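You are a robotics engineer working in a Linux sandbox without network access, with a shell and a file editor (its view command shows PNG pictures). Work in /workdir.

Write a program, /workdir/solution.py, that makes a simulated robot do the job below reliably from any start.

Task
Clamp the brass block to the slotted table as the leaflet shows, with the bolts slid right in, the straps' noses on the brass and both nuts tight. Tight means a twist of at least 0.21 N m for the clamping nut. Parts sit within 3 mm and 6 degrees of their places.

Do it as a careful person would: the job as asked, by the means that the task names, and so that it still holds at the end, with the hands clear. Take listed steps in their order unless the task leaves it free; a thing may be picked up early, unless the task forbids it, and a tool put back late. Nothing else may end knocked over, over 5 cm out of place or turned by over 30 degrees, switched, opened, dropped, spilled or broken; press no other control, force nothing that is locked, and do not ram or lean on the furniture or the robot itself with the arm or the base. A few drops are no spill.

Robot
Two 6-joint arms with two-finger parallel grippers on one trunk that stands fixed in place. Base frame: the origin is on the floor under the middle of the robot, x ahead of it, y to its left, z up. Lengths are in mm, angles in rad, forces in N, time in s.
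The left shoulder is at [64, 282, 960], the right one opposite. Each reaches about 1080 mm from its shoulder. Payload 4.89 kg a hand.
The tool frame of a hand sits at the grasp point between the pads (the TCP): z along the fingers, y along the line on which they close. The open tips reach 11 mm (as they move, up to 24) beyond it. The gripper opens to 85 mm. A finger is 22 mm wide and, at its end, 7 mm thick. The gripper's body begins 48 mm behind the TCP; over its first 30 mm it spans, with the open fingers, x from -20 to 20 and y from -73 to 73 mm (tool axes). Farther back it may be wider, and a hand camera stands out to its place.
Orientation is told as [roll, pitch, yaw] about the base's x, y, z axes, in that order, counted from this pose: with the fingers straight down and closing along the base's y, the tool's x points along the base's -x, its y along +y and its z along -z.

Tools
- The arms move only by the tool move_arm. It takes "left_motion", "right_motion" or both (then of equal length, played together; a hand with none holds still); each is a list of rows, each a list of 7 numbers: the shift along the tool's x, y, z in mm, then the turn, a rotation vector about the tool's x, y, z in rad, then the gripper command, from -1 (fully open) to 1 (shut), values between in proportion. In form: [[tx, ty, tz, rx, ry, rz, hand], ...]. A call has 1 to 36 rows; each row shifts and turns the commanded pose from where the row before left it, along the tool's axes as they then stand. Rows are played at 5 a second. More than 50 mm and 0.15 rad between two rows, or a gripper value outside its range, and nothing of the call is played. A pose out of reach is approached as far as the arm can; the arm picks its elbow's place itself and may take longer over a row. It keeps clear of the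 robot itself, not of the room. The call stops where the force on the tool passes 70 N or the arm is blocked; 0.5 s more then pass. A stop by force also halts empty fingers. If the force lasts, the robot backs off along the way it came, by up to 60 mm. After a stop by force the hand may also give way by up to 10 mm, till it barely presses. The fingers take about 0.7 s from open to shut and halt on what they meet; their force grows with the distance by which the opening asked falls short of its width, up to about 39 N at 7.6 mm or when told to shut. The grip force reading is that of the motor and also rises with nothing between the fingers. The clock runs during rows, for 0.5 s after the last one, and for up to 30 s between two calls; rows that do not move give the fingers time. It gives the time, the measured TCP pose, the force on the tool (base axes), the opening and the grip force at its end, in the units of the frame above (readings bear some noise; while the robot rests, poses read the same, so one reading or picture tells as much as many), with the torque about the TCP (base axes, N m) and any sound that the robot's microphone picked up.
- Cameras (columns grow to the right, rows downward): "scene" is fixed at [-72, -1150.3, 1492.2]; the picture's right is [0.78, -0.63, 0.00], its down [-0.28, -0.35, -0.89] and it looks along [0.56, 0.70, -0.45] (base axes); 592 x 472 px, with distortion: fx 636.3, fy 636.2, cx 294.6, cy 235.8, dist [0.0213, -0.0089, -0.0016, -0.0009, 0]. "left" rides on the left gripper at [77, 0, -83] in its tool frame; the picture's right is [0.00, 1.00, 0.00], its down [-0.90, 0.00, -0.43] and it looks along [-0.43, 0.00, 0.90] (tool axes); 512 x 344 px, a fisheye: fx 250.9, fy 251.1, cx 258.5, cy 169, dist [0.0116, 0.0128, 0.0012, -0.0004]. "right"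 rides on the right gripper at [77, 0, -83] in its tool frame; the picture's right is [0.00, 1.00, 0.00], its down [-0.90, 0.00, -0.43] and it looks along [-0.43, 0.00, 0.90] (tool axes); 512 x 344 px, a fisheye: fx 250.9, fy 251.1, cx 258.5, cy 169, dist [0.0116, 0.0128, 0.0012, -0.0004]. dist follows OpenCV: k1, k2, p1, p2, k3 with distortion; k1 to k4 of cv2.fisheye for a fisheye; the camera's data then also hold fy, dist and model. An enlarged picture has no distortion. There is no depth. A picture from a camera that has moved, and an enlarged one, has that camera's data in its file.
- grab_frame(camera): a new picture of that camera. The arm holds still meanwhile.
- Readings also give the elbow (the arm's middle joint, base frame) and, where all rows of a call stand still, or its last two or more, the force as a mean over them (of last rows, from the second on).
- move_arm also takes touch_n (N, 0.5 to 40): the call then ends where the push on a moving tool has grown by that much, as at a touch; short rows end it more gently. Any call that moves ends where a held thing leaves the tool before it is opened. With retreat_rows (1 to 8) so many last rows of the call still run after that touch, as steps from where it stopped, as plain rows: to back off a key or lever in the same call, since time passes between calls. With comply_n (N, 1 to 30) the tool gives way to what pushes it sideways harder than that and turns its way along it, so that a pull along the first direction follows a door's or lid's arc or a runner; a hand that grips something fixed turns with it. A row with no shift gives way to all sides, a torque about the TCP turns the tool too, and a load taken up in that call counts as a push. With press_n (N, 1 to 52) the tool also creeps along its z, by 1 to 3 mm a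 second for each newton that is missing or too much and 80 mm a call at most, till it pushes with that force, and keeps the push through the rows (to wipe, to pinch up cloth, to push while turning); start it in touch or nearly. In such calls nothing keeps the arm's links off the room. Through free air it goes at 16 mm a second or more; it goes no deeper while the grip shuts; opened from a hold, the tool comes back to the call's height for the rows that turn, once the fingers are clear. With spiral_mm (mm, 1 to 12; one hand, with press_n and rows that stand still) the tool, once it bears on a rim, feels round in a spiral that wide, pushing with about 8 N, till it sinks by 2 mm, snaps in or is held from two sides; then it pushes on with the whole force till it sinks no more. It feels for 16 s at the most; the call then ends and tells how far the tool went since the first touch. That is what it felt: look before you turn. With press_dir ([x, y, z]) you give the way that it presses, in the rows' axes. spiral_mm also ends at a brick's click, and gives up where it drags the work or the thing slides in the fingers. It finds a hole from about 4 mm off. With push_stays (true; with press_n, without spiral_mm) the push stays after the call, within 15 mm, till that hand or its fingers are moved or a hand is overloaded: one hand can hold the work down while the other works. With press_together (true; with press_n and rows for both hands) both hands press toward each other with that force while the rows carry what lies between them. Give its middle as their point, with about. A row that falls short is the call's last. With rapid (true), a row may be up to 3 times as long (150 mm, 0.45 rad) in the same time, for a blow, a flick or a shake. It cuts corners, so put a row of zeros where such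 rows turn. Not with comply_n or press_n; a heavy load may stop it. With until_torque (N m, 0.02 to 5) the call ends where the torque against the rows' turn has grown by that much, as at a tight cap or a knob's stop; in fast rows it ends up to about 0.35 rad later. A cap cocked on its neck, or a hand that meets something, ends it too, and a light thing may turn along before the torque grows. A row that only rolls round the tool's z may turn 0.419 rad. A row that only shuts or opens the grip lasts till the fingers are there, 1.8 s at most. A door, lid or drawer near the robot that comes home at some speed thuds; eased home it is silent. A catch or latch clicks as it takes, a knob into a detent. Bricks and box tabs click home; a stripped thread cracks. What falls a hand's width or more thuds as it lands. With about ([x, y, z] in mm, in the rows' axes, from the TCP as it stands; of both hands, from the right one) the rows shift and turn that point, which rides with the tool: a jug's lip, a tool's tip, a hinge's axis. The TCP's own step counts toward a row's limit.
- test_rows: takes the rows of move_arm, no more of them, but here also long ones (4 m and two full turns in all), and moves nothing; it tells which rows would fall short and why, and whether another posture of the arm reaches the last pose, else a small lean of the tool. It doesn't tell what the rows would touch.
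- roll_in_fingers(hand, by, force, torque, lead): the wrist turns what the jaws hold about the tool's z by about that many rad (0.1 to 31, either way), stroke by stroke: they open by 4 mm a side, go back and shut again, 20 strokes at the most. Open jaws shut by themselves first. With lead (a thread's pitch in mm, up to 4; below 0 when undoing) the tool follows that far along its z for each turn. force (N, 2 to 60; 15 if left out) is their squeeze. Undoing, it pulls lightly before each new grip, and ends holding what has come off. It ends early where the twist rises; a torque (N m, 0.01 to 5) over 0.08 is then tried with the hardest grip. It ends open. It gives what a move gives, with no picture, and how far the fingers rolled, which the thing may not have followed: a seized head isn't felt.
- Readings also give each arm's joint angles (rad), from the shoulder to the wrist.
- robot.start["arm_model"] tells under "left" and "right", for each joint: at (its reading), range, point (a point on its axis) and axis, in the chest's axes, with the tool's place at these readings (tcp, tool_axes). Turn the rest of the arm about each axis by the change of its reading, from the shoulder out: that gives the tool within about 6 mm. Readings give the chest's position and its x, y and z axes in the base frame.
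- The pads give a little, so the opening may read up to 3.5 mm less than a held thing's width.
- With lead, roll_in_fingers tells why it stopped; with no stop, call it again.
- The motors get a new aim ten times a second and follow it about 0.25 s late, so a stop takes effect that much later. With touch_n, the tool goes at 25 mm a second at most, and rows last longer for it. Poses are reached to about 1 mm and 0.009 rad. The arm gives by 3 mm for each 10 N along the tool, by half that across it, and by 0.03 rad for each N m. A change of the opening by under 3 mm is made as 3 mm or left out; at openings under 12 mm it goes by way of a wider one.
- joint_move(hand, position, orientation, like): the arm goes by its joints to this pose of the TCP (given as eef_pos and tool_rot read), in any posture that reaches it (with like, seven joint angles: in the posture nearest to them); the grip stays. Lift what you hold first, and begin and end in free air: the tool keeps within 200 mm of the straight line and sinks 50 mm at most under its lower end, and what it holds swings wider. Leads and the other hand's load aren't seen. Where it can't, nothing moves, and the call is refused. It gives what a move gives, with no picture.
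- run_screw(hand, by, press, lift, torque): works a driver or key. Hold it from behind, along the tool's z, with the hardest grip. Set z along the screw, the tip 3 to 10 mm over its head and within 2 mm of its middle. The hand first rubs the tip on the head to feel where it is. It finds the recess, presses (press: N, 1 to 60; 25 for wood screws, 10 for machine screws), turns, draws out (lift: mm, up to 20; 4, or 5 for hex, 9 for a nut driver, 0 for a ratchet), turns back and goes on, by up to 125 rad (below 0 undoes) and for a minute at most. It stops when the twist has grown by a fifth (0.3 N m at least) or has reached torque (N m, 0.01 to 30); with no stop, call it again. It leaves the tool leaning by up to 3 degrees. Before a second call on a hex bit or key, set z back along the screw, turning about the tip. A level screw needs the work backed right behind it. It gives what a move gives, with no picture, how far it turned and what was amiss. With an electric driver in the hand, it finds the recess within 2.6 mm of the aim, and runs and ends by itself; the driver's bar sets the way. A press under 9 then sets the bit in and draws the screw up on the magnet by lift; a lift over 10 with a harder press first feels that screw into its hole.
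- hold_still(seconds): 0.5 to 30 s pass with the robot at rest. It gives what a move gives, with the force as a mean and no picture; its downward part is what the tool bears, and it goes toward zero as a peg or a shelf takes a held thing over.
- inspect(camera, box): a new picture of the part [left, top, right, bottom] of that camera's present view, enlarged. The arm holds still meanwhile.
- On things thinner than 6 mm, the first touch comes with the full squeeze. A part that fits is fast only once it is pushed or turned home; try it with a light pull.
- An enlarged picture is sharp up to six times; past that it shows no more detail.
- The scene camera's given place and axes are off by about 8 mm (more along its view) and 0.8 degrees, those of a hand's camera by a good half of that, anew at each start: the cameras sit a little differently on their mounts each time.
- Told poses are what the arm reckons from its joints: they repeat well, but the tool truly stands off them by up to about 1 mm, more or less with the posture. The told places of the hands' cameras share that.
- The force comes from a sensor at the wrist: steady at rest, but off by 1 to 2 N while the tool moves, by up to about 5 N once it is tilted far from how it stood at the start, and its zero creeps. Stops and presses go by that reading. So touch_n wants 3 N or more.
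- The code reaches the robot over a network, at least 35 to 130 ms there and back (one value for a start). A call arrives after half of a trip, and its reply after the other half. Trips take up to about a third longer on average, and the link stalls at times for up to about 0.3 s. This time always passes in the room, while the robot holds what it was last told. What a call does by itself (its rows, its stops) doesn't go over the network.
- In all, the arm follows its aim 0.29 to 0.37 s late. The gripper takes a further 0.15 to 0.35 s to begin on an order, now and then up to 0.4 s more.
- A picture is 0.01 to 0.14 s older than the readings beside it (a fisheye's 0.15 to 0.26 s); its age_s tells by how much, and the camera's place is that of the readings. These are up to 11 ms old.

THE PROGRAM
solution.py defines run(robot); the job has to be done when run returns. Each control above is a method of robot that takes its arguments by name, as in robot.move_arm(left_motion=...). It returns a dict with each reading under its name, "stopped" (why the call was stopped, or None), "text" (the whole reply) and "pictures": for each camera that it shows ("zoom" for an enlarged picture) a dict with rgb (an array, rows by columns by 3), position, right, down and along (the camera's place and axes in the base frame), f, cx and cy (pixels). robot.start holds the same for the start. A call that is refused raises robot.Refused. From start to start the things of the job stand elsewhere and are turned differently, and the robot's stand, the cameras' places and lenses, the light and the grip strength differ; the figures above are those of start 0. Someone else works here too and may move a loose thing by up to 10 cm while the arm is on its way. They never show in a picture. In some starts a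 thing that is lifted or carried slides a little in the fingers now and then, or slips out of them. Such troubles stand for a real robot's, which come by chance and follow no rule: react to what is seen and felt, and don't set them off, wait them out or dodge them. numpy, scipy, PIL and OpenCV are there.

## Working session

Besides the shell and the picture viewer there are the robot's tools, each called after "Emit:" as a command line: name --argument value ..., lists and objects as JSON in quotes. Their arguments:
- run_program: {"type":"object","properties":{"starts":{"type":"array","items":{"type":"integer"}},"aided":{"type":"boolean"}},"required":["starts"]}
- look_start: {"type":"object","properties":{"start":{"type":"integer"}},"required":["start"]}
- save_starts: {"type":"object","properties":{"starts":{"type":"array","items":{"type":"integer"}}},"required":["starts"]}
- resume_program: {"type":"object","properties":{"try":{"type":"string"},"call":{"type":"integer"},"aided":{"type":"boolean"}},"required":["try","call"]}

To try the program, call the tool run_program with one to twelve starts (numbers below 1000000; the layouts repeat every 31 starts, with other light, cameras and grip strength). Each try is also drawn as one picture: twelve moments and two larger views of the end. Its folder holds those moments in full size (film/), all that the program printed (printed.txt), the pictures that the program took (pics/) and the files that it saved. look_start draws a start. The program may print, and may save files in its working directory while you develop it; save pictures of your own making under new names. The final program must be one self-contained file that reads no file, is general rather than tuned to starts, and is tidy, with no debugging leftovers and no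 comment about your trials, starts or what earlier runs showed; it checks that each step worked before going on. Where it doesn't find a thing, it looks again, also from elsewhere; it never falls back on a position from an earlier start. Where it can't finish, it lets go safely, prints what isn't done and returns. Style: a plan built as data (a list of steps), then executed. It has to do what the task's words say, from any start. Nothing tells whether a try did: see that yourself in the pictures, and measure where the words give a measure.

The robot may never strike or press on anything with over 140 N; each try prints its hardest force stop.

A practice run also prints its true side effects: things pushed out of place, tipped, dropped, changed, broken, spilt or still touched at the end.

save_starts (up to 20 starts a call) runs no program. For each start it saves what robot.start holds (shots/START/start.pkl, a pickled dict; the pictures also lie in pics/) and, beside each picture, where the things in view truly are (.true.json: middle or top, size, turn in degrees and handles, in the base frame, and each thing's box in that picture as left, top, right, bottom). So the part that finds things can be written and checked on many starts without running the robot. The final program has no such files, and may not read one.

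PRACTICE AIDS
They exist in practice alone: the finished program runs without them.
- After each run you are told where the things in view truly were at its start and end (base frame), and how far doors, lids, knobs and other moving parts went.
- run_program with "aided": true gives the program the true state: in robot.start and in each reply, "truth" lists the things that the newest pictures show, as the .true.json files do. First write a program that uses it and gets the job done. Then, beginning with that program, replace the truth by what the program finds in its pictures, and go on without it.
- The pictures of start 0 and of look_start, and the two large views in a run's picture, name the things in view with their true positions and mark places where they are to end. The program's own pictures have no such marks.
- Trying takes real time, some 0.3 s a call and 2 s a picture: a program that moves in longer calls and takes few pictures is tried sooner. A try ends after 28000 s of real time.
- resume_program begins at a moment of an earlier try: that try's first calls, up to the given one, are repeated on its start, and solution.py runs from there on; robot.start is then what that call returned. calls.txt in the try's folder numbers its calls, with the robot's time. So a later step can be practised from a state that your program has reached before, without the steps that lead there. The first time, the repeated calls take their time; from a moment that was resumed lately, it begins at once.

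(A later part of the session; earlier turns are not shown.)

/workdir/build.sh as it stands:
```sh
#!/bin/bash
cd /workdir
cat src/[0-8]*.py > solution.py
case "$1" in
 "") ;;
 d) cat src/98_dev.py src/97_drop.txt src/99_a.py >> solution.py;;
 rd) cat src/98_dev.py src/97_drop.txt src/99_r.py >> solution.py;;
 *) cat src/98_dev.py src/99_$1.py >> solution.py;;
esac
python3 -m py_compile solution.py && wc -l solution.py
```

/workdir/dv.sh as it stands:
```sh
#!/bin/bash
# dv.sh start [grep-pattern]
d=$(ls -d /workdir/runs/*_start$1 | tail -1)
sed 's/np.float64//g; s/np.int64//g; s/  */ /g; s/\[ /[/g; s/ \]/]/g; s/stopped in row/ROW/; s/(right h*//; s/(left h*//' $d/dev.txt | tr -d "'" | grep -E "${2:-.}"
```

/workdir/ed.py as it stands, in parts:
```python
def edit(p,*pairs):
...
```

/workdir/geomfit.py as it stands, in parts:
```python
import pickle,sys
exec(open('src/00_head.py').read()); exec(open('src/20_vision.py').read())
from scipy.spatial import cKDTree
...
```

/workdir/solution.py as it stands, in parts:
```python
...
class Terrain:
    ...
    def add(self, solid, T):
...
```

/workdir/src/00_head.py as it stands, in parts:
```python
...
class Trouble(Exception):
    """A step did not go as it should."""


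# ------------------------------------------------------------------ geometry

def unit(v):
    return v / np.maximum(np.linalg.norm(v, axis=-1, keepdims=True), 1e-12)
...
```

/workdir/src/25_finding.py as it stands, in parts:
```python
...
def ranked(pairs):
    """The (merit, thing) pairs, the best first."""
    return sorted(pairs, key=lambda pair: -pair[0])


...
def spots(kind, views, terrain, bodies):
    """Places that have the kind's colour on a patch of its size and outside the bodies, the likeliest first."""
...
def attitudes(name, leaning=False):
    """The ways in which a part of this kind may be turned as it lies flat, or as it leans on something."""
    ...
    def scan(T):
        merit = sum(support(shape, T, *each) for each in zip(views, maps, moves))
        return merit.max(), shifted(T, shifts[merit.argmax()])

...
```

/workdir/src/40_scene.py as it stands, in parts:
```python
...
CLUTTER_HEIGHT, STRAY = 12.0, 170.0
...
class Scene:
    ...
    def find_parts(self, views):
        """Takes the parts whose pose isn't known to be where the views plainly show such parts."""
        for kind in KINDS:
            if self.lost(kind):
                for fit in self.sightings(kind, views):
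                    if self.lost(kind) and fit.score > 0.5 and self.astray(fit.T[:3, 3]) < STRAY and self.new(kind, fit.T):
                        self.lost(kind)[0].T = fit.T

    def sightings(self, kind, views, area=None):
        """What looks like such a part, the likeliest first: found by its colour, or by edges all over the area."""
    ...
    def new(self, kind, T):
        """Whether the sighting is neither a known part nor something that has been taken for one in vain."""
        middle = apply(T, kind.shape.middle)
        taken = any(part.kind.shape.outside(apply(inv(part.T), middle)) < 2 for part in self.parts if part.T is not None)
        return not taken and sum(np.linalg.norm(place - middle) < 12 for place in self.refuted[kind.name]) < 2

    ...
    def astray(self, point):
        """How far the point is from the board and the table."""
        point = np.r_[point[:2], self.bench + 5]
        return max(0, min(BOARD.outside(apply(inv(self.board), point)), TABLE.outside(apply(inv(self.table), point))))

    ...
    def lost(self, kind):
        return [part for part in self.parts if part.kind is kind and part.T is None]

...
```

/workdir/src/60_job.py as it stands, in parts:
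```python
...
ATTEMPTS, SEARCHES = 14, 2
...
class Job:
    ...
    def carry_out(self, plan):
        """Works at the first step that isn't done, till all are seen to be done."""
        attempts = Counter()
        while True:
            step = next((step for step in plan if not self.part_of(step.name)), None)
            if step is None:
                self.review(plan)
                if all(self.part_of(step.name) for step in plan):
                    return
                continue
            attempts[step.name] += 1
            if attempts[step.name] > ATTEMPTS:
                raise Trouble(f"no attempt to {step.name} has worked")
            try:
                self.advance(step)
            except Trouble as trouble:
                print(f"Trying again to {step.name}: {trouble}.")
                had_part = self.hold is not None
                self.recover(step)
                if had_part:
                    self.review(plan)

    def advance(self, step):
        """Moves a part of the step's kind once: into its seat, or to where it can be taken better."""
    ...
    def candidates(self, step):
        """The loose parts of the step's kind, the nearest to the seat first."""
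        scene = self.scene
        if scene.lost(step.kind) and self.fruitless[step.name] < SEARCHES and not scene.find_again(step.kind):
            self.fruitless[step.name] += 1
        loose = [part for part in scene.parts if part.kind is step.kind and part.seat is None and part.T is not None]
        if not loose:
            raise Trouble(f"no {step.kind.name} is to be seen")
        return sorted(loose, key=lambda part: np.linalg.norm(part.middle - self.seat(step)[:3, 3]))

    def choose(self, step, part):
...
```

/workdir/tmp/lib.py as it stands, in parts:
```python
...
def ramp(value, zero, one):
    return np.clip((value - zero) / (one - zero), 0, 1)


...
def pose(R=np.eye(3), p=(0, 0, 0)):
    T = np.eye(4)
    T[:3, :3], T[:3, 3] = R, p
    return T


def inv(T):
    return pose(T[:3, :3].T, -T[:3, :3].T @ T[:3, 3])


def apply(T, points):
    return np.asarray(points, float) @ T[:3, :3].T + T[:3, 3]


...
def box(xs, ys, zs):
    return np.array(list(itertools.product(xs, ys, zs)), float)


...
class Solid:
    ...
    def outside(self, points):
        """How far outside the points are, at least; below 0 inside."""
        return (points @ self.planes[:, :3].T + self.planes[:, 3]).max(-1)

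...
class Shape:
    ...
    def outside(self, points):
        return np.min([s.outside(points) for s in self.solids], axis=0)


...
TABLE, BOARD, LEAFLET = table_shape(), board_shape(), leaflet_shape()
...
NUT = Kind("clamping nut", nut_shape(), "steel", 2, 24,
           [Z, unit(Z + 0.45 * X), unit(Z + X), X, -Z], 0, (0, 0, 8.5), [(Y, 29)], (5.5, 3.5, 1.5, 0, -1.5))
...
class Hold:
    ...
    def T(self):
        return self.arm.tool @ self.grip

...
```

```bash
cd /workdir; cat src/25_finding.py; cat src/99_a.py src/99_r.py; cat ed.py
```

```text
# ------------------------------------------------------------------ finding things

AREA_CORNER, AREA_SIZE, CELL = np.array([500, -700]), (600, 1260), 2.0
GRID = AREA_CORNER + CELL * np.indices((AREA_SIZE[0] // 2, AREA_SIZE[1] // 2)).transpose(1, 2, 0)
WOOD = np.array([172.0, 140.0, 88.0])


def ranked(pairs):
    """The (merit, thing) pairs, the best first."""
    return sorted(pairs, key=lambda pair: -pair[0])


def likeness(rgb, colour):
    """How much these pixels look like the named colour, from 0 to 1."""
    r, g, b = np.moveaxis(np.log(rgb + 4), -1, 0)
    warm, cold, light = r - g, b - g, rgb[..., 1]
    grey = ramp(np.abs(warm), 0.24, 0.14) * ramp(np.abs(cold + 0.03), 0.3, 0.2)
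    tests = {
        "red": lambda: ramp(warm, 0.5, 0.8) * ramp(cold, -0.45, -0.3),
        "blue": lambda: ramp(cold, 0.25, 0.45) * ramp(warm, -0.25, -0.45),
        "black": lambda: np.maximum(ramp(np.abs(warm), 0.3, 0.18) * ramp(cold, -0.22, -0.12) * ramp(light, 105, 80),
                                    ramp(np.abs(warm - 0.1), 0.4, 0.25) * ramp(light, 42, 32)),
        "steel": lambda: grey * ramp(light, 45, 65),
        "paper": lambda: grey * ramp(light, 80, 105),
        "wood": lambda: ramp(warm, 0.02, 0.08) * ramp(warm, 0.45, 0.35) * ramp(cold, -0.25, -0.33) * ramp(light, 50, 70),
        "yellow": lambda: ramp(cold, -0.45, -0.7) * ramp(np.abs(warm - 0.13), 0.3, 0.2) * ramp(light, 60, 90),
        "brass": lambda: np.maximum(ramp(warm + cold, -0.3, -0.4) * ramp(np.abs(warm - 0.1), 0.2, 0.12)
                                    * ramp(light, 45, 65), ramp(light, 190, 215)),
        "mat": lambda: ramp(warm, -0.12, -0.25) * ramp(cold, 0.2, 0.1) * ramp(light, 125, 105),
    }
    return tests[colour]()


def overhead(views, fields, z, bodies=()):
    """The mean of the views' fields on GRID, as if all lay at the height or heights z, and where any tells of it."""
    points = np.dstack([GRID, np.broadcast_to(z, GRID.shape[:2])])
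    total, count = np.zeros((2,) + GRID.shape[:2], np.float32)
    for view, field in zip(views, fields):
        clear = (~view.cover(view.screens + list(bodies))).astype(np.float32)
        pixels = np.clip(view.project(points), -5, 5000).astype(np.float32)
        total += cv2.remap(field.astype(np.float32) * clear, pixels, None, cv2.INTER_LINEAR)
        count += cv2.remap(clear, pixels, None, cv2.INTER_LINEAR)
    return total / np.maximum(count, 0.5), count > 0.5


def coloured(views, colour):
    return [likeness(view.blurred(1.0), colour) for view in views]


def find_table(views):
    """Tries each pair of yellow marks on steel as the pair at one end of the slot."""
    fits = []
    for view in views:
        steel = cv2.blur(likeness(view.blurred(1.0), "steel"), (41, 41))
        _, _, stats, middles = cv2.connectedComponentsWithStats((coloured([view], "yellow")[0] > 0.5).astype(np.uint8))
        marks = [m for m, area in zip(middles, stats[:, 4]) if 25 < area < 900 and steel[int(m[1]), int(m[0])] > 0.5]
        for pair in itertools.permutations(marks, 2):
            a, b = view.at_height(pair, view.eye[2] - 1.0) - view.eye
            depth = 2 * MARK_ACROSS / np.linalg.norm(a - b)
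            if 200 < depth < 600:
                R = spin(Z * (heading(a - b) - np.pi / 2))
                T = pose(R, view.eye + (a + b) / 2 * depth - MARK_ALONG * R[:, 0])
                fits.append(refine(TABLE, T, [view], (10, 6, 4, 2), lying_flat(T)))
    best = max(fits, key=lambda fit: fit.score, default=None)
    return best and refine(TABLE, best.T, views, (6, 4, 3), lying_flat(best.T))


def find_board(views, bench):
    """Slides the board's outline over a map of the wood."""
    wood, seen = overhead(views, coloured(views, "wood"), bench + BOARD_HEIGHT)
    field = np.where(seen, wood - 0.4, 0).astype(np.float32)
    cells = (np.indices((201, 201)).transpose(1, 2, 0) - 100) * CELL
    places = []
    for yaw in np.radians(np.arange(0, 180, 3)):
        inside = (np.abs(cells @ spin(Z * yaw)[:2, :2]) < BOARD.corners.max(0)[:2]).all(-1)
        merit = cv2.filter2D(field, -1, inside.astype(np.float32), borderType=cv2.BORDER_CONSTANT)
        places.append((merit.max(), yaw, GRID.reshape(-1, 2)[merit.argmax()]))
    _, yaw, middle = max(places, key=lambda place: place[0])
    poses = [pose(spin(Z * a), np.r_[middle, bench + BOARD_HEIGHT]) for a in (yaw, yaw + np.pi)]
    return max((refine(BOARD, T, views, (12, 8, 5, 3), lying_flat(T)) for T in poses), key=lambda fit: fit.score)


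def wood_gains(views, board):
    """What the camera's colours must be multiplied by to show the board as WOOD."""
    points = apply(board, box(np.linspace(-160, 160, 20), np.linspace(-80, 80, 10), (0,)))
    seen = np.vstack([view.colours(view.project(points)[None])[0][view.sees(points)] for view in views])
    gains = WOOD / np.median(seen, axis=0)
    return gains / gains[1] ** 0.5


def find_leaflet(views, bench, table):
    """Fits its outline to that of the paper, starting from the near corner of each large patch."""
    masks = [cv2.morphologyEx(paper * ~view.cover([(TABLE, table)]), cv2.MORPH_CLOSE, np.ones((7, 7)))
             for view, paper in zip(views, coloured(views, "paper"))]
    plain = [view.painted(np.dstack([150 * mask] * 3)) for view, mask in zip(views, masks)]
    patches = cv2.morphologyEx((overhead(views, masks, bench + 3)[0] > 0.4).astype(np.uint8), cv2.MORPH_OPEN,
                               np.ones((9, 9)))
    count, labels, stats, _ = cv2.connectedComponentsWithStats(patches)
    fits = []
    for cells in (GRID[labels == k] for k in range(1, count) if stats[k, 4] * CELL ** 2 > 5000):
        for yaw in (-0.1, 0, 0.1):
            T = pose(spin(Z * yaw), np.r_[cells[(cells @ (-1, 0.3)).argmax()], bench])
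            fits.append(refine(LEAFLET, T, plain, (20, 12, 6, 3), (T, np.eye(3), (30, 30, 0.1, 1e-3, 1e-3, 0.3))))
    return max(fits, key=lambda fit: fit.merit, default=None)


def spots(kind, views, terrain, bodies):
    """Places that have the kind's colour on a patch of its size and outside the bodies, the likeliest first."""
    heights = np.maximum(terrain.top[::2, ::2], terrain.bench + BOARD_HEIGHT) + 7
    field, _ = overhead(views, coloured(views, kind.colour), heights, bodies)
    size = kind.shape.solids[0].radius / CELL
    peak = cv2.GaussianBlur(field, (0, 0), 0.45 * size) - 0.8 * cv2.GaussianBlur(field, (0, 0), 1.1 * size)
    tops = (peak == cv2.dilate(peak, np.ones((9, 9)))) & (peak > 0.12)
    return list(np.dstack([GRID, heights])[tops][np.argsort(-peak[tops])])


@functools.cache
def attitudes(name, leaning=False):
    """The ways in which a part of this kind may be turned as it lies flat, or as it leans on something."""
    kind = next(kind for kind in KINDS if kind.name == name)
    ups = kind.rests + [unit(Z + kind.lean * level(a)) for a in np.arange(4) * np.pi / 2 if kind.lean]
    if leaning:
        ups = [np.cos(tilt) * Z + np.sin(tilt) * level(a) for tilt in np.linspace(0, np.pi, 13)
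               for a in np.linspace(0, 2 * np.pi / kind.alike, int(23 * np.sin(tilt) / kind.alike) + 1, False)]
    step = 12 if kind.shape.radius < 32 or leaning else 7.5
    return np.array([spin(Z * np.radians(yaw)) @ aligning(up, Z)
                     for up in ups for yaw in np.arange(0, 360 / (kind.alike if abs(up[2]) > 0.999 else 1), step)])


def colour_share(kind, T, views, screens=()):
    """How much of the part shows in its proper colour; allows for what upright steel mirrors."""
    body = kind.shape.solids[0]
    points = apply(T, body.middle + 0.75 * (body.corners - body.middle))
    points = np.vstack([points, (points + np.roll(points, len(points) // 3, 0)) / 2])
    seen = [view.colours(view.project(points)[None])[0][view.sees(points, screens)] for view in views]
    mirroring = 0.3 * (kind.colour == "steel" and T[2, 2] < 0.8)
    return likeness(np.vstack(seen), kind.colour).sum() / (sum(map(len, seen)) + 1) + mirroring


def facing(views, spot, screens):
    """The three views that show the spot best: from near by, and with what lies round it."""
    around = spot + np.vstack([circle(12, 0, sides=4), circle(28, 8, sides=8)])
    shares = [view.sees(around, screens).mean() for view in views]
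    rated_views = [(share / np.linalg.norm(view.eye - spot), view) for share, view in zip(shares, views) if share > 0.3]
    return [view for _, view in ranked(rated_views)[:3]]


def support(shape, T, view, edges, moves):
    """How well the shape's outline lies on the edge maps, for each of these moves in the picture."""
    _, pixels, normals = view.outline(shape, T, rough=True)
    bins = np.rint(np.arctan2(normals[:, 1], normals[:, 0]) / np.pi * len(edges)).astype(int) % len(edges)
    at = np.clip(np.rint(pixels).astype(int) + moves[:, None], 0, np.array(edges.shape[:0:-1]) - 1)
    return (edges[bins, at[..., 1], at[..., 0]] / 255 - 0.3).sum(1)


def scanner(shape, views, spot, shifts):
    """Gives a function that finds the best of these shifts for a pose near the spot, and its merit."""
    maps = [view.edge_maps(round(1.2 * view.scale(spot))) for view in views]
    moves = [np.rint(view.project(spot + shifts) - view.project(spot)).astype(int) for view in views]

    def scan(T):
        merit = sum(support(shape, T, *each) for each in zip(views, maps, moves))
        return merit.max(), shifted(T, shifts[merit.argmax()])

    return scan


def lying_guesses(kind, views, spot, terrain):
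    """(merit, pose) for each way in which the part may lie near the spot, the best first."""
    shape, middle = kind.shape, kind.shape.solids[0].middle
    scan = scanner(shape, views, spot, lattice(10, 10, 2))
    sight = np.mean([(view.eye - spot) / (view.eye - spot)[2] for view in views], axis=0)
    heights = spot[2] - terrain.above(spot + box((-10, 10), (-10, 10), (0,)), terrain.top)
    grounds = [heights.min(), heights.max()] if np.ptp(heights) > 5.5 else [heights.mean()]
    return ranked(scan(pose(R, spot + sight * (ground + ((middle - shape.corners) @ R[2]).max() - spot[2]) - R @ middle))
                  for R, ground in itertools.product(attitudes(kind.name), grounds))


def leaning_guesses(kind, views, spot):
    """The same for any attitude and height: the steepest view tells the attitude, the others the height."""
    shape, view = kind.shape, max(views, key=lambda view: unit(view.eye - spot)[2])
    across = scanner(shape, [view], spot, lattice(14, 14, 2))
    along = scanner(shape, views, spot, np.outer(np.arange(-24, 25, 1.5), unit(view.eye - spot)))
    first = ranked(across(pose(R, spot - R @ shape.solids[0].middle)) for R in attitudes(kind.name, True))
    return ranked(along(T) for _, T in first[:300])


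def distinct(kind, guesses, count):
    """The first few poses that differ."""
    poses = []
    for _, T in guesses:
        if len(poses) < count and all(turn_between(kind, T, other) > 0.3 or abs(T[2, 3] - other[2, 3]) > 5
                                      for other in poses):
            poses.append(T)
    return poses


def plausible(shape, T, views, screens):
    """Below 1 for a pose that is sunk into another body, or hardly shows."""
    points = apply(T, shape.points[::3])
    sunk = np.any([other.outside(apply(inv(P), points)) < -2 for other, P in screens], axis=0).mean()
    return ramp(sunk, 0.25, 0.05) * ramp(sum(view.sees(points, screens).mean() for view in views), 0.4, 1.2)


def recognise(kind, views, spot, terrain, screens, hints=()):
    """The pose near the spot that explains the pictures best, of all in which such a part may lie."""
    shape, views = kind.shape, facing(views, spot, screens)
    if not views:
        return None
    vivid = [(view, coloured([view], "red")[0] - 0.5) for view in views if kind.colour == "red"]

    def fitted(T):
        fit = refine(shape, T, views, (3, 2.2, 1.5, 1), (T, np.eye(3), (20, 20, 5, 0.15, 0.15, 0.3)), screens)
        merit = fit.merit - 0.05 * abs(fit.merit) * (fit.T[2, 2] < -0.5)
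        for view, field in vivid:
            merit += 0.7 * field[view.cover([(shape, fit.T)])].sum() / view.scale(spot) ** 2
        belief = plausible(shape, fit.T, views, screens)
        return Fit(fit.T, fit.score * belief * ramp(fit.weakest, -0.3, 0.4), fit.weakest, merit - 40 * (1 - belief))

    poses = distinct(kind, lying_guesses(kind, views, spot, terrain), 8) + list(hints)
    best = max(map(fitted, poses), key=lambda fit: fit.merit)
    middle = pose(p=shape.solids[0].middle)
    axes = () if kind in (BOLT, BRASS) else (X,) if kind.alike > 1 else (X, Y, Z)
    flipped = [fitted(best.T @ middle @ pose(spin(axis * np.pi)) @ inv(middle)) for axis in axes]
    return max([best] + flipped, key=lambda fit: fit.merit)


def comb(kind, views, places, terrain, bodies):
    """Of the spots near these places, those with edges most like the part's that the bodies do not explain."""
    novel, found = [view.apart_from(bodies) for view in views], []
    for place in places:
        showing = facing(novel, place, bodies)
        if showing:
            merit, T = lying_guesses(kind, showing, place, terrain)[0]
            found.append((merit / len(showing), apply(T, kind.shape.solids[0].middle)))
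    best = []
    for _, spot in ranked(found):
        if all(np.linalg.norm((spot - other)[:2]) > 8 for other in best):
            best.append(spot)
    return best[:10]


def alike_poses(kind, T):
    """All the poses in which the part looks as it does at T."""
    return [T @ pose(spin(Z * 2 * np.pi * k / kind.alike)) for k in range(kind.alike)]


def turn_between(kind, A, B):
    turn = A[:3, :3].T @ B[:3, :3]
    yaws = 2 * np.pi * np.arange(kind.alike) / kind.alike
    traces = turn[2, 2] + np.cos(yaws) * (turn[0, 0] + turn[1, 1]) + np.sin(yaws) * (turn[1, 0] - turn[0, 1])
    return float(np.arccos(np.clip((traces.max() - 1) / 2, -1, 1)))


def run(robot):
    try: _run(Spy(robot))
    except Exception: traceback.print_exc(file=OUT); OUT.flush(); print('CRASH')
    finally: dump(JOB[0].scene)
def run(robot):
    import json
    run_,state_=json.load(open('/workdir/tmp/resume.json'))[:2]
    job=resumed(robot,run_,state_); sc=job.scene
    for a in sc.arms:
        if a.distance(a.aim)>4: a.aim=a.tool
    try:
        try: job.carry_out(PLAN)
        except Trouble as t: print('GAVE UP',t)
        job.finish(); print([s.name for s in PLAN if not job.part_of(s.name)],job.amiss)
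    except Exception: traceback.print_exc(file=OUT); OUT.flush(); print('CRASH')
    finally: dump(sc)
def edit(p,*pairs):
    p='/workdir/src/'+p; s=open(p).read()
    for a,b in pairs:
        if isinstance(a,tuple):
            i=s.index(a[0]); j=s.index(a[1],i) if a[1] else len(s); s=s[:i]+b+s[j:]
        else:
            assert s.count(a)==1,(p,a,s.count(a)); s=s.replace(a,b)
    open(p,'w').write(s)
```

```bash
cd /workdir; cp -r src tmp/src_ctx6a; python3 - <<'E'
from ed import edit
edit('00_head.py',('''    """A step did not go as it should."""
''','''    """A step did not go as it should."""


class Hopeless(Trouble):
    """A step can't be done, however often it is tried."""
'''))
edit('60_job.py',('''                raise Trouble(f"no attempt to {step.name} has worked")
            try:
                self.advance(step)
            except Trouble as trouble:''','''                raise Hopeless(f"no attempt to {step.name} has worked")
            try:
                self.advance(step)
            except Hopeless:
                raise
            except Trouble as trouble:'''),
('''        if not loose:
            raise Trouble(f"no {step.kind.name} is to be seen")
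''','''        if not loose:
            failure = Trouble if self.fruitless[step.name] < SEARCHES else Hopeless
            raise failure(f"no {step.kind.name} is to be seen")
'''))
E
./build.sh; awk 'length>120{print FILENAME": "FNR": "$0}' src/[0-8]*.py; python3 -m pyflakes solution.py 2>&1 | head; python3 - <<'E'
import ast,re,collections
s=open('/workdir/solution.py').read(); t=ast.parse(s)
names=set()
for n in ast.walk(t):
    if isinstance(n,(ast.FunctionDef,ast.ClassDef)): names.add(n.name)
for n in t.body:
    if isinstance(n,ast.Assign):
        for x in ast.walk(n.targets[0]):
            if isinstance(x,ast.Name): names.add(x.id)
for n in ast.walk(t):
    if isinstance(n,ast.Attribute) and isinstance(n.ctx,ast.Store): names.add(n.attr)
for n in sorted(names):
    if len(re.findall(r'\b'+n+r'\b',s))<2: print('unused',n)
E
```

```text
2019 solution.py
src/25_finding.py: 25:         "wood": lambda: ramp(warm, 0.02, 0.08) * ramp(warm, 0.45, 0.35) * ramp(cold, -0.25, -0.33) * ramp(light, 50, 70),
src/25_finding.py: 175:     return ranked(scan(pose(R, spot + sight * (ground + ((middle - shape.corners) @ R[2]).max() - spot[2]) - R @ middle))
src/40_scene.py: 151:                     if self.lost(kind) and fit.score > 0.5 and self.astray(fit.T[:3, 3]) < STRAY and self.new(kind, fit.T):
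src/40_scene.py: 160:             places = spots(kind, views, terrain, alike + [(LEAFLET, self.leaflet)] + [(TABLE, self.table)] * (kind is NUT))
src/40_scene.py: 175:         taken = any(part.kind.shape.outside(apply(inv(part.T), middle)) < 2 for part in self.parts if part.T is not None)
src/50_planning.py: 44:     for yaw, cant, slant in itertools.product(np.arange(12) * np.pi / 12, np.arange(-3, 4) * 0.2, np.arange(-2, 3) * 0.35):
python3.13: No module named pyflakes
unused run
```

```bash
cd /workdir; python3 - <<'E'
from ed import edit
edit('25_finding.py',('''        "wood": lambda: ramp(warm, 0.02, 0.08) * ramp(warm, 0.45, 0.35) * ramp(cold, -0.25, -0.33) * ramp(light, 50, 70),
''','''        "wood": lambda: (ramp(warm, 0.02, 0.08) * ramp(warm, 0.45, 0.35) * ramp(cold, -0.25, -0.33)
                         * ramp(light, 50, 70)),
'''),
('''    return ranked(scan(pose(R, spot + sight * (ground + ((middle - shape.corners) @ R[2]).max() - spot[2]) - R @ middle))
                  for R, ground in itertools.product(attitudes(kind.name), grounds))
''','''    rises = [(R, ground + ((middle - shape.corners) @ R[2]).max() - spot[2])
             for R, ground in itertools.product(attitudes(kind.name), grounds)]
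    return ranked(scan(pose(R, spot + sight * rise - R @ middle)) for R, rise in rises)
'''))
edit('40_scene.py',('''            if self.lost(kind):
                for fit in self.sightings(kind, views):
                    if self.lost(kind) and fit.score > 0.5 and self.astray(fit.T[:3, 3]) < STRAY and self.new(kind, fit.T):
                        self.lost(kind)[0].T = fit.T
''','''            for fit in self.sightings(kind, views) if self.lost(kind) else ():
                plain = fit.score > 0.5 and self.astray(fit.T[:3, 3]) < STRAY
                if plain and self.lost(kind) and self.new(kind, fit.T):
                    self.lost(kind)[0].T = fit.T
'''),
('''            places = spots(kind, views, terrain, alike + [(LEAFLET, self.leaflet)] + [(TABLE, self.table)] * (kind is NUT))
''','''            fixed = [(LEAFLET, self.leaflet)] + [(TABLE, self.table)] * (kind is NUT)
            places = spots(kind, views, terrain, alike + fixed)
'''),
('''        taken = any(part.kind.shape.outside(apply(inv(part.T), middle)) < 2 for part in self.parts if part.T is not None)
''','''        known = [part for part in self.parts if part.T is not None]
        taken = any(part.kind.shape.outside(apply(inv(part.T), middle)) < 2 for part in known)
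'''))
edit('50_planning.py',('''    for yaw, cant, slant in itertools.product(np.arange(12) * np.pi / 12, np.arange(-3, 4) * 0.2, np.arange(-2, 3) * 0.35):
''','''    for yaw, cant, slant in box(np.arange(12) * np.pi / 12, np.arange(-3, 4) * 0.2, np.arange(-2, 3) * 0.35):
'''))
E
./build.sh a
```

```text
2138 solution.py
```

Emit:
run_program --starts '[33,36,39,44,46,47]'

```text
start 33: the program ran to its end; ended at 1264 s after 723 calls; force stops 0; side effects: none; picture: runs/032_start33/film.png
truly, at the start (base frame, mm): slotted table middle [778.0, -314.0, 797.0], turned 93.0 degrees; nest plate middle [808.0, 130.0, 796.0], turned -95.0 degrees; brass block middle [735.0, 193.0, 795.0], turned 15.0 degrees; slot bolt middle [743.0, -45.0, 818.0], turned -95.0 degrees; heel block middle [838.0, 6.0, 803.0], turned -81.0 degrees; strap clamp middle [717.0, 46.0, 794.0], turned 85.0 degrees; slot bolt middle [737.0, -111.0, 818.0], turned -95.0 degrees; heel block middle [842.0, -131.0, 796.0], turned -44.0 degrees; strap clamp middle [785.0, 31.0, 794.0], turned -95.0 degrees; clamping nut middle [685.0, -25.0, 795.0], turned -144.0 degrees; clamping nut middle [674.0, -142.0, 795.0], turned -117.0 degrees; clamp set board middle [749.0, 17.0, 787.0], turned -95.0 degrees
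truly, at the end (base frame, mm): slotted table middle [778.0, -314.0, 797.0], turned 93.0 degrees; nest plate middle [778.0, -314.0, 813.0], turned 93.0 degrees; brass block middle [778.0, -314.0, 824.0], turned -87.0 degrees; slot bolt middle [776.0, -263.0, 824.0], turned -86.0 degrees; heel block middle [775.0, -233.0, 817.0], turned -88.0 degrees; strap clamp middle [776.0, -259.0, 836.0], turned 93.0 degrees; slot bolt middle [781.0, -364.0, 824.0], turned 92.0 degrees; heel block middle [782.0, -395.0, 817.0], turned -88.0 degrees; strap clamp middle [781.0, -369.0, 836.0], turned -86.0 degrees; clamping nut middle [776.0, -263.0, 847.0], turned 161.0 degrees; clamping nut middle [781.0, -364.0, 847.0], turned 106.0 degrees; tailstock handwheel middle [726.0, 612.0, 883.0], turned to -0.0 degrees (shut 0.0, open 360.0); large screwdriver middle [744.0, 493.0, 792.0], turned -112.0 degrees; feed handwheel middle [662.0, 630.0, 815.0], turned to 0.0 degrees (shut 0.0, open 360.0); small screwdriver middle [739.0, 556.0, 786.0], turned -128.0 degrees; leaflet middle [750.0, -675.0, 913.0], turned -90.0 degrees
truly, parts that move: tailstock handwheel turns from 0 (shut) to 360 (open) degrees: -0 at the start, -0 to -0 on the way, -0 at the end; feed handwheel turns from 0 (shut) to 360 (open) degrees: 0 at the start, 0 to 0 on the way, 0 at the end; drill lever turns from 0 (shut) to 72 (open) degrees: -0 at the start, -0 to -0 on the way, -0 at the end; drill switch turns from 0 (shut) to 24 (open) degrees: 0 at the start, 0 to 0 on the way, 0 at the end; digital scale tare button slides from 0 (shut) to 2 (open) mm: -0 at the start, -0 to -0 on the way, -0 at the end; table clamp screw turns from 0 (shut) to 360 (open) degrees: 0 at the start, 0 to 0 on the way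, 0 at the end
Trying again to screw the second nut tight: the clamping nut is not where it was.
The brass block is clamped.

start 36: the program ran to its end; ended at 1616 s after 907 calls; force stops 0; side effects: none; picture: runs/032_start36/film.png
truly, at the start (base frame, mm): slotted table middle [775.0, -332.0, 797.0], turned -91.0 degrees; nest plate middle [871.0, 128.0, 796.0], turned -127.0 degrees; brass block middle [694.0, 93.0, 795.0], turned -175.0 degrees; slot bolt middle [787.0, -66.0, 818.0], turned -146.0 degrees; heel block middle [910.0, -8.0, 795.0], turned 109.0 degrees; strap clamp middle [757.0, 11.0, 794.0], turned 90.0 degrees; slot bolt middle [770.0, -174.0, 818.0], turned 89.0 degrees; heel block middle [899.0, -171.0, 796.0], turned 132.0 degrees; strap clamp middle [827.0, 2.0, 794.0], turned -90.0 degrees; clamping nut middle [711.0, -66.0, 795.0], turned 15.0 degrees; clamping nut middle [707.0, -164.0, 795.0], turned -80.0 degrees; clamp set board middle [792.0, -15.0, 787.0], turned -90.0 degrees; large screwdriver middle [794.0, 442.0, 792.0], turned -112.0 degrees; t-handle key middle [845.0, 384.0, 784.0], turned -35.0 degrees; sheet offcut middle [946.0, 305.0, 781.0], turned -90.0 degrees; wooden mallet middle [890.0, 346.0, 811.0], turned -90.0 degrees
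truly, at the end (base frame, mm): slotted table middle [775.0, -332.0, 797.0], turned -91.0 degrees; nest plate middle [774.0, -332.0, 813.0], turned 89.0 degrees; brass block middle [774.0, -333.0, 824.0], turned 89.0 degrees; slot bolt middle [773.0, -383.0, 824.0], turned 85.0 degrees; heel block middle [773.0, -413.0, 817.0], turned -93.0 degrees; strap clamp middle [773.0, -387.0, 836.0], turned -92.0 degrees; slot bolt middle [775.0, -281.0, 824.0], turned 90.0 degrees; heel block middle [776.0, -251.0, 817.0], turned 89.0 degrees; strap clamp middle [775.0, -277.0, 836.0], turned 89.0 degrees; clamping nut middle [773.0, -383.0, 847.0], turned -150.0 degrees; clamping nut middle [775.0, -281.0, 847.0], turned -130.0 degrees; tailstock handwheel middle [776.0, 562.0, 883.0], turned to -0.0 degrees (shut 0.0, open 360.0); feed handwheel middle [712.0, 579.0, 815.0], turned to 0.0 degrees (shut 0.0, open 360.0); large screwdriver middle [794.0, 442.0, 792.0], turned -112.0 degrees; cross slide handwheel middle [634.0, 703.0, 827.0], turned to -0.0 degrees (shut 0.0, open 360.0); small screwdriver middle [789.0, 506.0, 786.0], turned -128.0 degrees
truly, parts that move: tailstock handwheel turns from 0 (shut) to 360 (open) degrees: -0 at the start, -0 to -0 on the way, -0 at the end; feed handwheel turns from 0 (shut) to 360 (open) degrees: 0 at the start, 0 to 0 on the way, 0 at the end; cross slide handwheel turns from 0 (shut) to 360 (open) degrees: -0 at the start, -0 to -0 on the way, -0 at the end; drill lever turns from 0 (shut) to 72 (open) degrees: -0 at the start, -0 to -0 on the way, -0 at the end; digital scale tare button slides from 0 (shut) to 2 (open) mm: -0 at the start, -0 to -0 on the way, -0 at the end; drill switch turns from 0 (shut) to 24 (open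) degrees: 0 at the start, 0 to 0 on the way, 0 at the end; table clamp screw turns from 0 (shut) to 360 (open) degrees: 0 at the start, 0 to 0 on the way, 0 at the end
Trying again to stand the second heel block at its marks: something is in the way of setting the heel block down.
Trying again to screw the second nut tight: the right arm was stopped on its way (stopped in row 8 (right hand): the held thing left the tool; the commanded pose is now the measured one).
The brass block is clamped.

start 39: the program ran to its end; ended at 1300 s after 736 calls; force stops 0; side effects: none; picture: runs/032_start39/film.png
truly, at the start (base frame, mm): slotted table middle [772.0, -202.0, 797.0], turned -99.0 degrees; nest plate middle [859.0, 318.0, 794.0], turned -73.0 degrees; brass block middle [731.0, 298.0, 796.0], turned -104.0 degrees; slot bolt middle [792.0, 73.0, 818.0], turned -90.0 degrees; heel block middle [852.0, 73.0, 805.0], turned -90.0 degrees; strap clamp middle [757.0, 161.0, 794.0], turned 90.0 degrees; slot bolt middle [790.0, -31.0, 818.0], turned -152.0 degrees; heel block middle [852.0, 7.0, 805.0], turned -90.0 degrees; strap clamp middle [827.0, 152.0, 794.0], turned -90.0 degrees; clamping nut middle [691.0, 119.0, 789.0], turned -94.0 degrees; clamping nut middle [732.0, 7.0, 795.0], turned -90.0 degrees; clamp set board middle [792.0, 135.0, 787.0], turned -90.0 degrees
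truly, at the end (base frame, mm): slotted table middle [772.0, -202.0, 797.0], turned -99.0 degrees; nest plate middle [772.0, -202.0, 813.0], turned 81.0 degrees; brass block middle [772.0, -203.0, 824.0], turned 81.0 degrees; slot bolt middle [781.0, -153.0, 824.0], turned -100.0 degrees; heel block middle [786.0, -121.0, 817.0], turned 80.0 degrees; strap clamp middle [781.0, -148.0, 836.0], turned 82.0 degrees; slot bolt middle [764.0, -252.0, 824.0], turned 81.0 degrees; heel block middle [759.0, -283.0, 817.0], turned 80.0 degrees; strap clamp middle [763.0, -257.0, 836.0], turned -98.0 degrees; clamping nut middle [781.0, -153.0, 847.0], turned 123.0 degrees; clamping nut middle [764.0, -252.0, 847.0], turned 144.0 degrees; leaflet middle [779.0, -567.0, 913.0], turned -90.0 degrees; large screwdriver middle [794.0, 592.0, 792.0], turned -112.0 degrees
truly, parts that move: drill lever turns from 0 (shut) to 72 (open) degrees: -0 at the start, -0 to -0 on the way, -0 at the end; drill switch turns from 0 (shut) to 24 (open) degrees: 0 at the start, 0 to 0 on the way, 0 at the end; digital scale tare button slides from 0 (shut) to 2 (open) mm: -0 at the start, -0 to -0 on the way, -0 at the end; table clamp screw turns from 0 (shut) to 360 (open) degrees: 0 at the start, 0 to 0 on the way, 0 at the end
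The brass block is clamped.

start 44: the program ran to its end; ended at 1681 s after 894 calls; force stops 0; side effects: none; picture: runs/032_start44/film.png
truly, at the start (base frame, mm): slotted table middle [871.0, -256.0, 797.0], turned -106.0 degrees; nest plate middle [761.0, 82.0, 795.0], turned -83.0 degrees; brass block middle [772.0, 190.0, 796.0], turned -159.0 degrees; slot bolt middle [860.0, 11.0, 818.0], turned -90.0 degrees; heel block middle [920.0, 11.0, 805.0], turned -90.0 degrees; strap clamp middle [825.0, 99.0, 794.0], turned 90.0 degrees; slot bolt middle [860.0, -55.0, 818.0], turned -90.0 degrees; heel block middle [925.0, -84.0, 803.0], turned 40.0 degrees; strap clamp middle [895.0, 90.0, 794.0], turned -90.0 degrees; clamping nut middle [800.0, 11.0, 795.0], turned -90.0 degrees; clamping nut middle [806.0, -61.0, 795.0], turned -138.0 degrees; leaflet middle [821.0, -618.0, 913.0], turned -90.0 degrees; clamp set board middle [860.0, 73.0, 787.0], turned -90.0 degrees; digital scale tare button middle [1009.0, -330.0, 799.0], slid to -0.0 (shut 0.0, open 2.0)
truly, at the end (base frame, mm): slotted table middle [871.0, -256.0, 797.0], turned -106.0 degrees; nest plate middle [871.0, -257.0, 813.0], turned -106.0 degrees; brass block middle [871.0, -257.0, 824.0], turned -106.0 degrees; slot bolt middle [884.0, -207.0, 824.0], turned -104.0 degrees; heel block middle [893.0, -178.0, 817.0], turned -106.0 degrees; strap clamp middle [885.0, -204.0, 836.0], turned 74.0 degrees; slot bolt middle [856.0, -305.0, 824.0], turned -104.0 degrees; heel block middle [848.0, -335.0, 817.0], turned -105.0 degrees; strap clamp middle [855.0, -309.0, 836.0], turned -104.0 degrees; clamping nut middle [884.0, -207.0, 847.0], turned -160.0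 degrees; clamping nut middle [856.0, -305.0, 847.0], turned 148.0 degrees; leaflet middle [821.0, -618.0, 913.0], turned -90.0 degrees; large screwdriver middle [844.0, 542.0, 792.0], turned -112.0 degrees
truly, parts that move: digital scale tare button slides from 0 (shut) to 2 (open) mm: -0 at the start, -0 to -0 on the way, -0 at the end; drill lever turns from 0 (shut) to 72 (open) degrees: -0 at the start, -0 to -0 on the way, -0 at the end; tailstock handwheel turns from 0 (shut) to 360 (open) degrees: -0 at the start, -0 to -0 on the way, -0 at the end; table clamp screw turns from 0 (shut) to 360 (open) degrees: 0 at the start, 0 to 0 on the way, 0 at the end
Trying again to lay the first strap on: the strap clamp has slid too far in the fingers.
The brass block is clamped.

start 46: the program ran to its end; ended at 1868 s after 965 calls; force stops 0; side effects: none; picture: runs/032_start46/film.png
truly, at the start (base frame, mm): slotted table middle [832.0, -154.0, 797.0], turned -108.0 degrees; nest plate middle [884.0, 294.0, 796.0], turned -88.0 degrees; brass block middle [760.0, 348.0, 795.0], turned -120.0 degrees; slot bolt middle [843.0, 113.0, 818.0], turned -88.0 degrees; heel block middle [957.0, 123.0, 790.0], turned 143.0 degrees; strap clamp middle [804.0, 200.0, 794.0], turned 92.0 degrees; slot bolt middle [845.0, 47.0, 818.0], turned -88.0 degrees; heel block middle [905.0, 49.0, 805.0], turned -88.0 degrees; strap clamp middle [875.0, 194.0, 794.0], turned -88.0 degrees; clamping nut middle [783.0, 111.0, 795.0], turned -88.0 degrees; clamping nut middle [749.0, 15.0, 793.0], turned -33.0 degrees; large screwdriver middle [844.0, 642.0, 792.0], turned -112.0 degrees; clamp set board middle [840.0, 175.0, 787.0], turned -88.0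 degrees; t-handle key middle [895.0, 584.0, 784.0], turned -35.0 degrees
truly, at the end (base frame, mm): slotted table middle [832.0, -154.0, 797.0], turned -108.0 degrees; nest plate middle [832.0, -154.0, 813.0], turned 72.0 degrees; brass block middle [832.0, -154.0, 824.0], turned -108.0 degrees; slot bolt middle [848.0, -106.0, 824.0], turned -107.0 degrees; heel block middle [858.0, -76.0, 817.0], turned 72.0 degrees; strap clamp middle [849.0, -101.0, 836.0], turned 73.0 degrees; slot bolt middle [816.0, -202.0, 824.0], turned -109.0 degrees; heel block middle [806.0, -232.0, 817.0], turned -108.0 degrees; strap clamp middle [815.0, -206.0, 836.0], turned -108.0 degrees; clamping nut middle [848.0, -106.0, 847.0], turned -143.0 degrees; clamping nut middle [816.0, -202.0, 847.0], turned 42.0 degrees; leaflet middle [850.0, -525.0, 913.0], turned -90.0 degrees
truly, parts that move: digital scale tare button slides from 0 (shut) to 2 (open) mm: -0 at the start, -0 to -0 on the way, -0 at the end; drill switch turns from 0 (shut) to 24 (open) degrees: 0 at the start, 0 to 0 on the way, 0 at the end; drill lever turns from 0 (shut) to 72 (open) degrees: -0 at the start, -0 to -0 on the way, -0 at the end; table clamp screw turns from 0 (shut) to 360 (open) degrees: 0 at the start, 0 to 0 on the way, 0 at the end
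Trying again to set the nest plate on the pins: the right arm was stopped on its way (stopped in row 6 (right hand): the held thing left the tool; the commanded pose is now the measured one).
Trying again to lay the second strap on: the right arm was stopped on its way (stopped in row 5 (right hand): the held thing left the tool; the commanded pose is now the measured one).
The brass block is clamped.

start 47: the program ran to its end; ended at 1288 s after 750 calls; force stops 0; side effects: none; picture: runs/032_start47/film.png
truly, at the start (base frame, mm): slotted table middle [738.0, -216.0, 797.0], turned -87.0 degrees; nest plate middle [758.0, 286.0, 796.0], turned 39.0 degrees; brass block middle [654.0, 240.0, 794.0], turned 113.0 degrees; slot bolt middle [747.0, 94.0, 818.0], turned -94.0 degrees; heel block middle [835.0, 114.0, 803.0], turned -18.0 degrees; strap clamp middle [718.0, 185.0, 794.0], turned 86.0 degrees; slot bolt middle [743.0, 17.0, 818.0], turned 92.0 degrees; heel block middle [803.0, 24.0, 805.0], turned -94.0 degrees; strap clamp middle [787.0, 171.0, 794.0], turned -94.0 degrees; clamping nut middle [658.0, 101.0, 795.0], turned -137.0 degrees; clamping nut middle [681.0, 4.0, 795.0], turned 103.0 degrees; clamp set board middle [751.0, 156.0, 787.0], turned -94.0 degrees
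truly, at the end (base frame, mm): slotted table middle [738.0, -216.0, 797.0], turned -87.0 degrees; nest plate middle [738.0, -215.0, 813.0], turned -87.0 degrees; brass block middle [738.0, -215.0, 824.0], turned 94.0 degrees; slot bolt middle [741.0, -266.0, 824.0], turned -86.0 degrees; heel block middle [743.0, -297.0, 817.0], turned -87.0 degrees; strap clamp middle [741.0, -270.0, 836.0], turned -87.0 degrees; slot bolt middle [735.0, -165.0, 824.0], turned 94.0 degrees; heel block middle [733.0, -134.0, 817.0], turned -87.0 degrees; strap clamp middle [735.0, -160.0, 836.0], turned 94.0 degrees; clamping nut middle [741.0, -266.0, 847.0], turned 140.0 degrees; clamping nut middle [735.0, -165.0, 847.0], turned 52.0 degrees; leaflet middle [750.0, -575.0, 913.0], turned -90.0 degrees; large screwdriver middle [744.0, 592.0, 792.0], turned -112.0 degrees; tailstock handwheel middle [726.0, 712.0, 883.0], turned to -0.0 degrees (shut 0.0, open 360.0); small screwdriver middle [739.0, 656.0, 786.0], turned -128.0 degrees; t-handle key middle [795.0, 534.0, 784.0], turned -35.0 degrees
truly, parts that move: tailstock handwheel turns from 0 (shut) to 360 (open) degrees: -0 at the start, -0 to -0 on the way, -0 at the end; feed handwheel turns from 0 (shut) to 360 (open) degrees: 0 at the start, 0 to 0 on the way, 0 at the end; drill lever turns from 0 (shut) to 72 (open) degrees: -0 at the start, -0 to -0 on the way, -0 at the end; drill switch turns from 0 (shut) to 24 (open) degrees: 0 at the start, 0 to 0 on the way, 0 at the end; digital scale tare button slides from 0 (shut) to 2 (open) mm: -0 at the start, -0 to -0 on the way, -0 at the end; table clamp screw turns from 0 (shut) to 360 (open) degrees: 0 at the start, 0 to 0 on the way, 0 at the end
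The brass block is clamped.
```

```bash
cd /workdir; for s in 33 36 39 44 46 47; do echo "--- $s"; ./dv.sh $s '^(!!| borne|cpu)' | cut -c1-150; done; ./dv.sh 36 | grep -B22 -A12 "in the way of" | cut -c1-190
```

```text
--- 33
 borne 0.28 grip 38
!! TROUBLE the clamping nut is not where it was call 502
 borne 0.33 grip 38
cpu 68.591888 MB 390
--- 36
!! TROUBLE something is in the way of setting the heel block down call 285
 borne 0.25 grip 40
!! TROUBLE the right arm was stopped on its way (ROW 8 and): the held thing left the tool; the commanded pose is now the measured one) call 652
 borne 0.29 grip 41
cpu 107.542306 MB 399
--- 39
 borne 0.31 grip 42
 borne 0.25 grip 41
cpu 63.726035 MB 384
--- 44
!! TROUBLE the strap clamp has slid too far in the fingers call 408
 borne 0.33 grip 36
 borne 0.43 grip 36
cpu 127.689414 MB 390
--- 46
!! TROUBLE the right arm was stopped on its way (ROW 6 and): the held thing left the tool; the commanded pose is now the measured one) call 166
!! TROUBLE the right arm was stopped on its way (ROW 5 and): the held thing left the tool; the commanded pose is now the measured one) call 481
 borne 0.27 grip 36
 borne 0.27 grip 36
cpu 93.569965 MB 385
--- 47
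 borne 0.29 grip 22
 borne 0.23 grip 22
 borne 0.24 grip 22
cpu 62.533173 MB 385
 measure [5.32 0.11 35.69]
 sight v60 0.91/0.78 at [774.4 -332.25 803.99] moved [0.35 -0.67 -0.] [0. 0. 0.03]
 #252 r 3 miss [0.29 0.21 -0.92] [3 -5 5] z 845.0 F [0.5 0.5 0.5] gap 19.9
 #253 r 3 miss [0.13 0.41 -0.33] [4 -8 8] z 846.2 F [0.1 0.3 -0.2] gap 19.9
 #254 r 6 {touch_n: 4.0} ROW 6 miss [-0.16 -0.5 0.03] [1 -3 3] z 839.1 F [0.3 0.5 1.4] gap 19.9
 lower over 0.31
 #255 r 1 miss [-0.06 -0.4 0.03] [1 -3 -5] z 839.1 F [0.1 0.4 1.2] gap 26.9
 examine v61 0.93/0.88 at [775.93 -250.97 803.99] moved [-0.06 -0.71 0.] [-0. -0. -0.06]
== stand the second heel block at its marks call 259 t 489.5
 resting v62 0.73/0.65 at [899.21 -12.02 792.86] moved [0.15 0.09 0.01] [-0. -0. 0.04]
 study heel v62 [0.75, 0.74] 2s OK [909. -8.5 792.9] [-0. 1. 0.] 
 from_rest (10.6, right, stage, [751. 91. 802.] up 0.0, slant 105, 20, 34)
 pick v66 0.80/0.68 at [899.23 -12.03 792.86] moved [0.02 -0.01 0.01] [0.01 0. -0.04]
 #276 r 11 {touch_n: 5.0} miss [0.48 0.38 -0.12] [3 1 -4] z 810.2 F [0.2 -0.5 0.4] gap 34.0
 #277 r 1 miss [0.48 0.28 -0.02] [3 1 -4] z 810.3 F [0.1 -0.7 0.6] gap 19.9
 measure v67 0.22/0.13 at [750.64 90.02 851.4] moved [-0.57 -1.21 -0.35] [-1.29 0.78 -0.03]
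 measure [16.55 0.32 22.24]
 from_hand (9.5, right, stage, [751. 91. 802.] up 0.0, slant 99, 20, 26)
 #283 r 3 miss [0. 0. 0.] [0 0 0] z 838.9 F [-0.3 3.6 18.9] gap 19.9
 #284 r 3 miss [0. 0. 0.] [0 0 0] z 837.6 F [3.7 8.1 25.2] gap 19.9
 #285 r 7 {touch_n: 4.0} ROW 5 miss [0.91 1.17 0.22] [9 -10 4] z 833.7 F [0.6 -0.3 0.4] gap 19.9
 lower over 7.06
!! TROUBLE something is in the way of setting the heel block down call 285
 #288 r 36 {touch_n: 4.0} ROW 31 miss [0. 0. 0.] [0 0 0] z 833.9 F [0.1 0.8 0.9] gap 19.9
 #289 r 1 miss [0. 0. 0.] [0 0 0] z 833.9 F [-0.2 0.7 1.] gap 26.9
 review v68 0.93/0.81 at [773.69 -332.06 803.99] moved [-0.71 0.19 -0.] [-0. 0. -0.03]
 review v69 0.92/0.85 at [774.21 -332.38 803.98] moved [-0.19 -0.13 -0.] [-0. 0. -0.02]
 review v70 0.94/0.90 at [774.18 -332. 803.98] moved [-0.22 0.25 -0.] [-0. 0. -0.03]
 review v71 0.94/0.81 at [774.03 -332.1 803.98] moved [-0.37 0.16 -0.] [0. 0. 0.07]
 review v72 0.95/0.91 at [774.04 -332.17 803.99] moved [-0.36 0.09 -0.] [-0. 0. 0.07]
 review v73 0.95/0.91 at [773.98 -331.97 803.98] moved [-0.43 0.28 -0.] [0. 0. -0.03]
 review v68 0.76/0.62 at [776.24 -282.25 792.29] moved [0.04 -0.09 -0.] [0. 0. 1.17]
 review v68 0.65/0.53 at [774.26 -382.31 792.29] moved [-0.13 -0.19 -0.] [-0. 0. -0.84]
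 review v68 0.85/0.76 at [774.22 -332.48 803.99] moved [0.14 0.32 0.] [0. 0. 0.01]
 review v68 0.69/0.39 at [774.41 -331.11 821.59] moved [0.09 0.21 0.] [-0. 0. -0.74]
```

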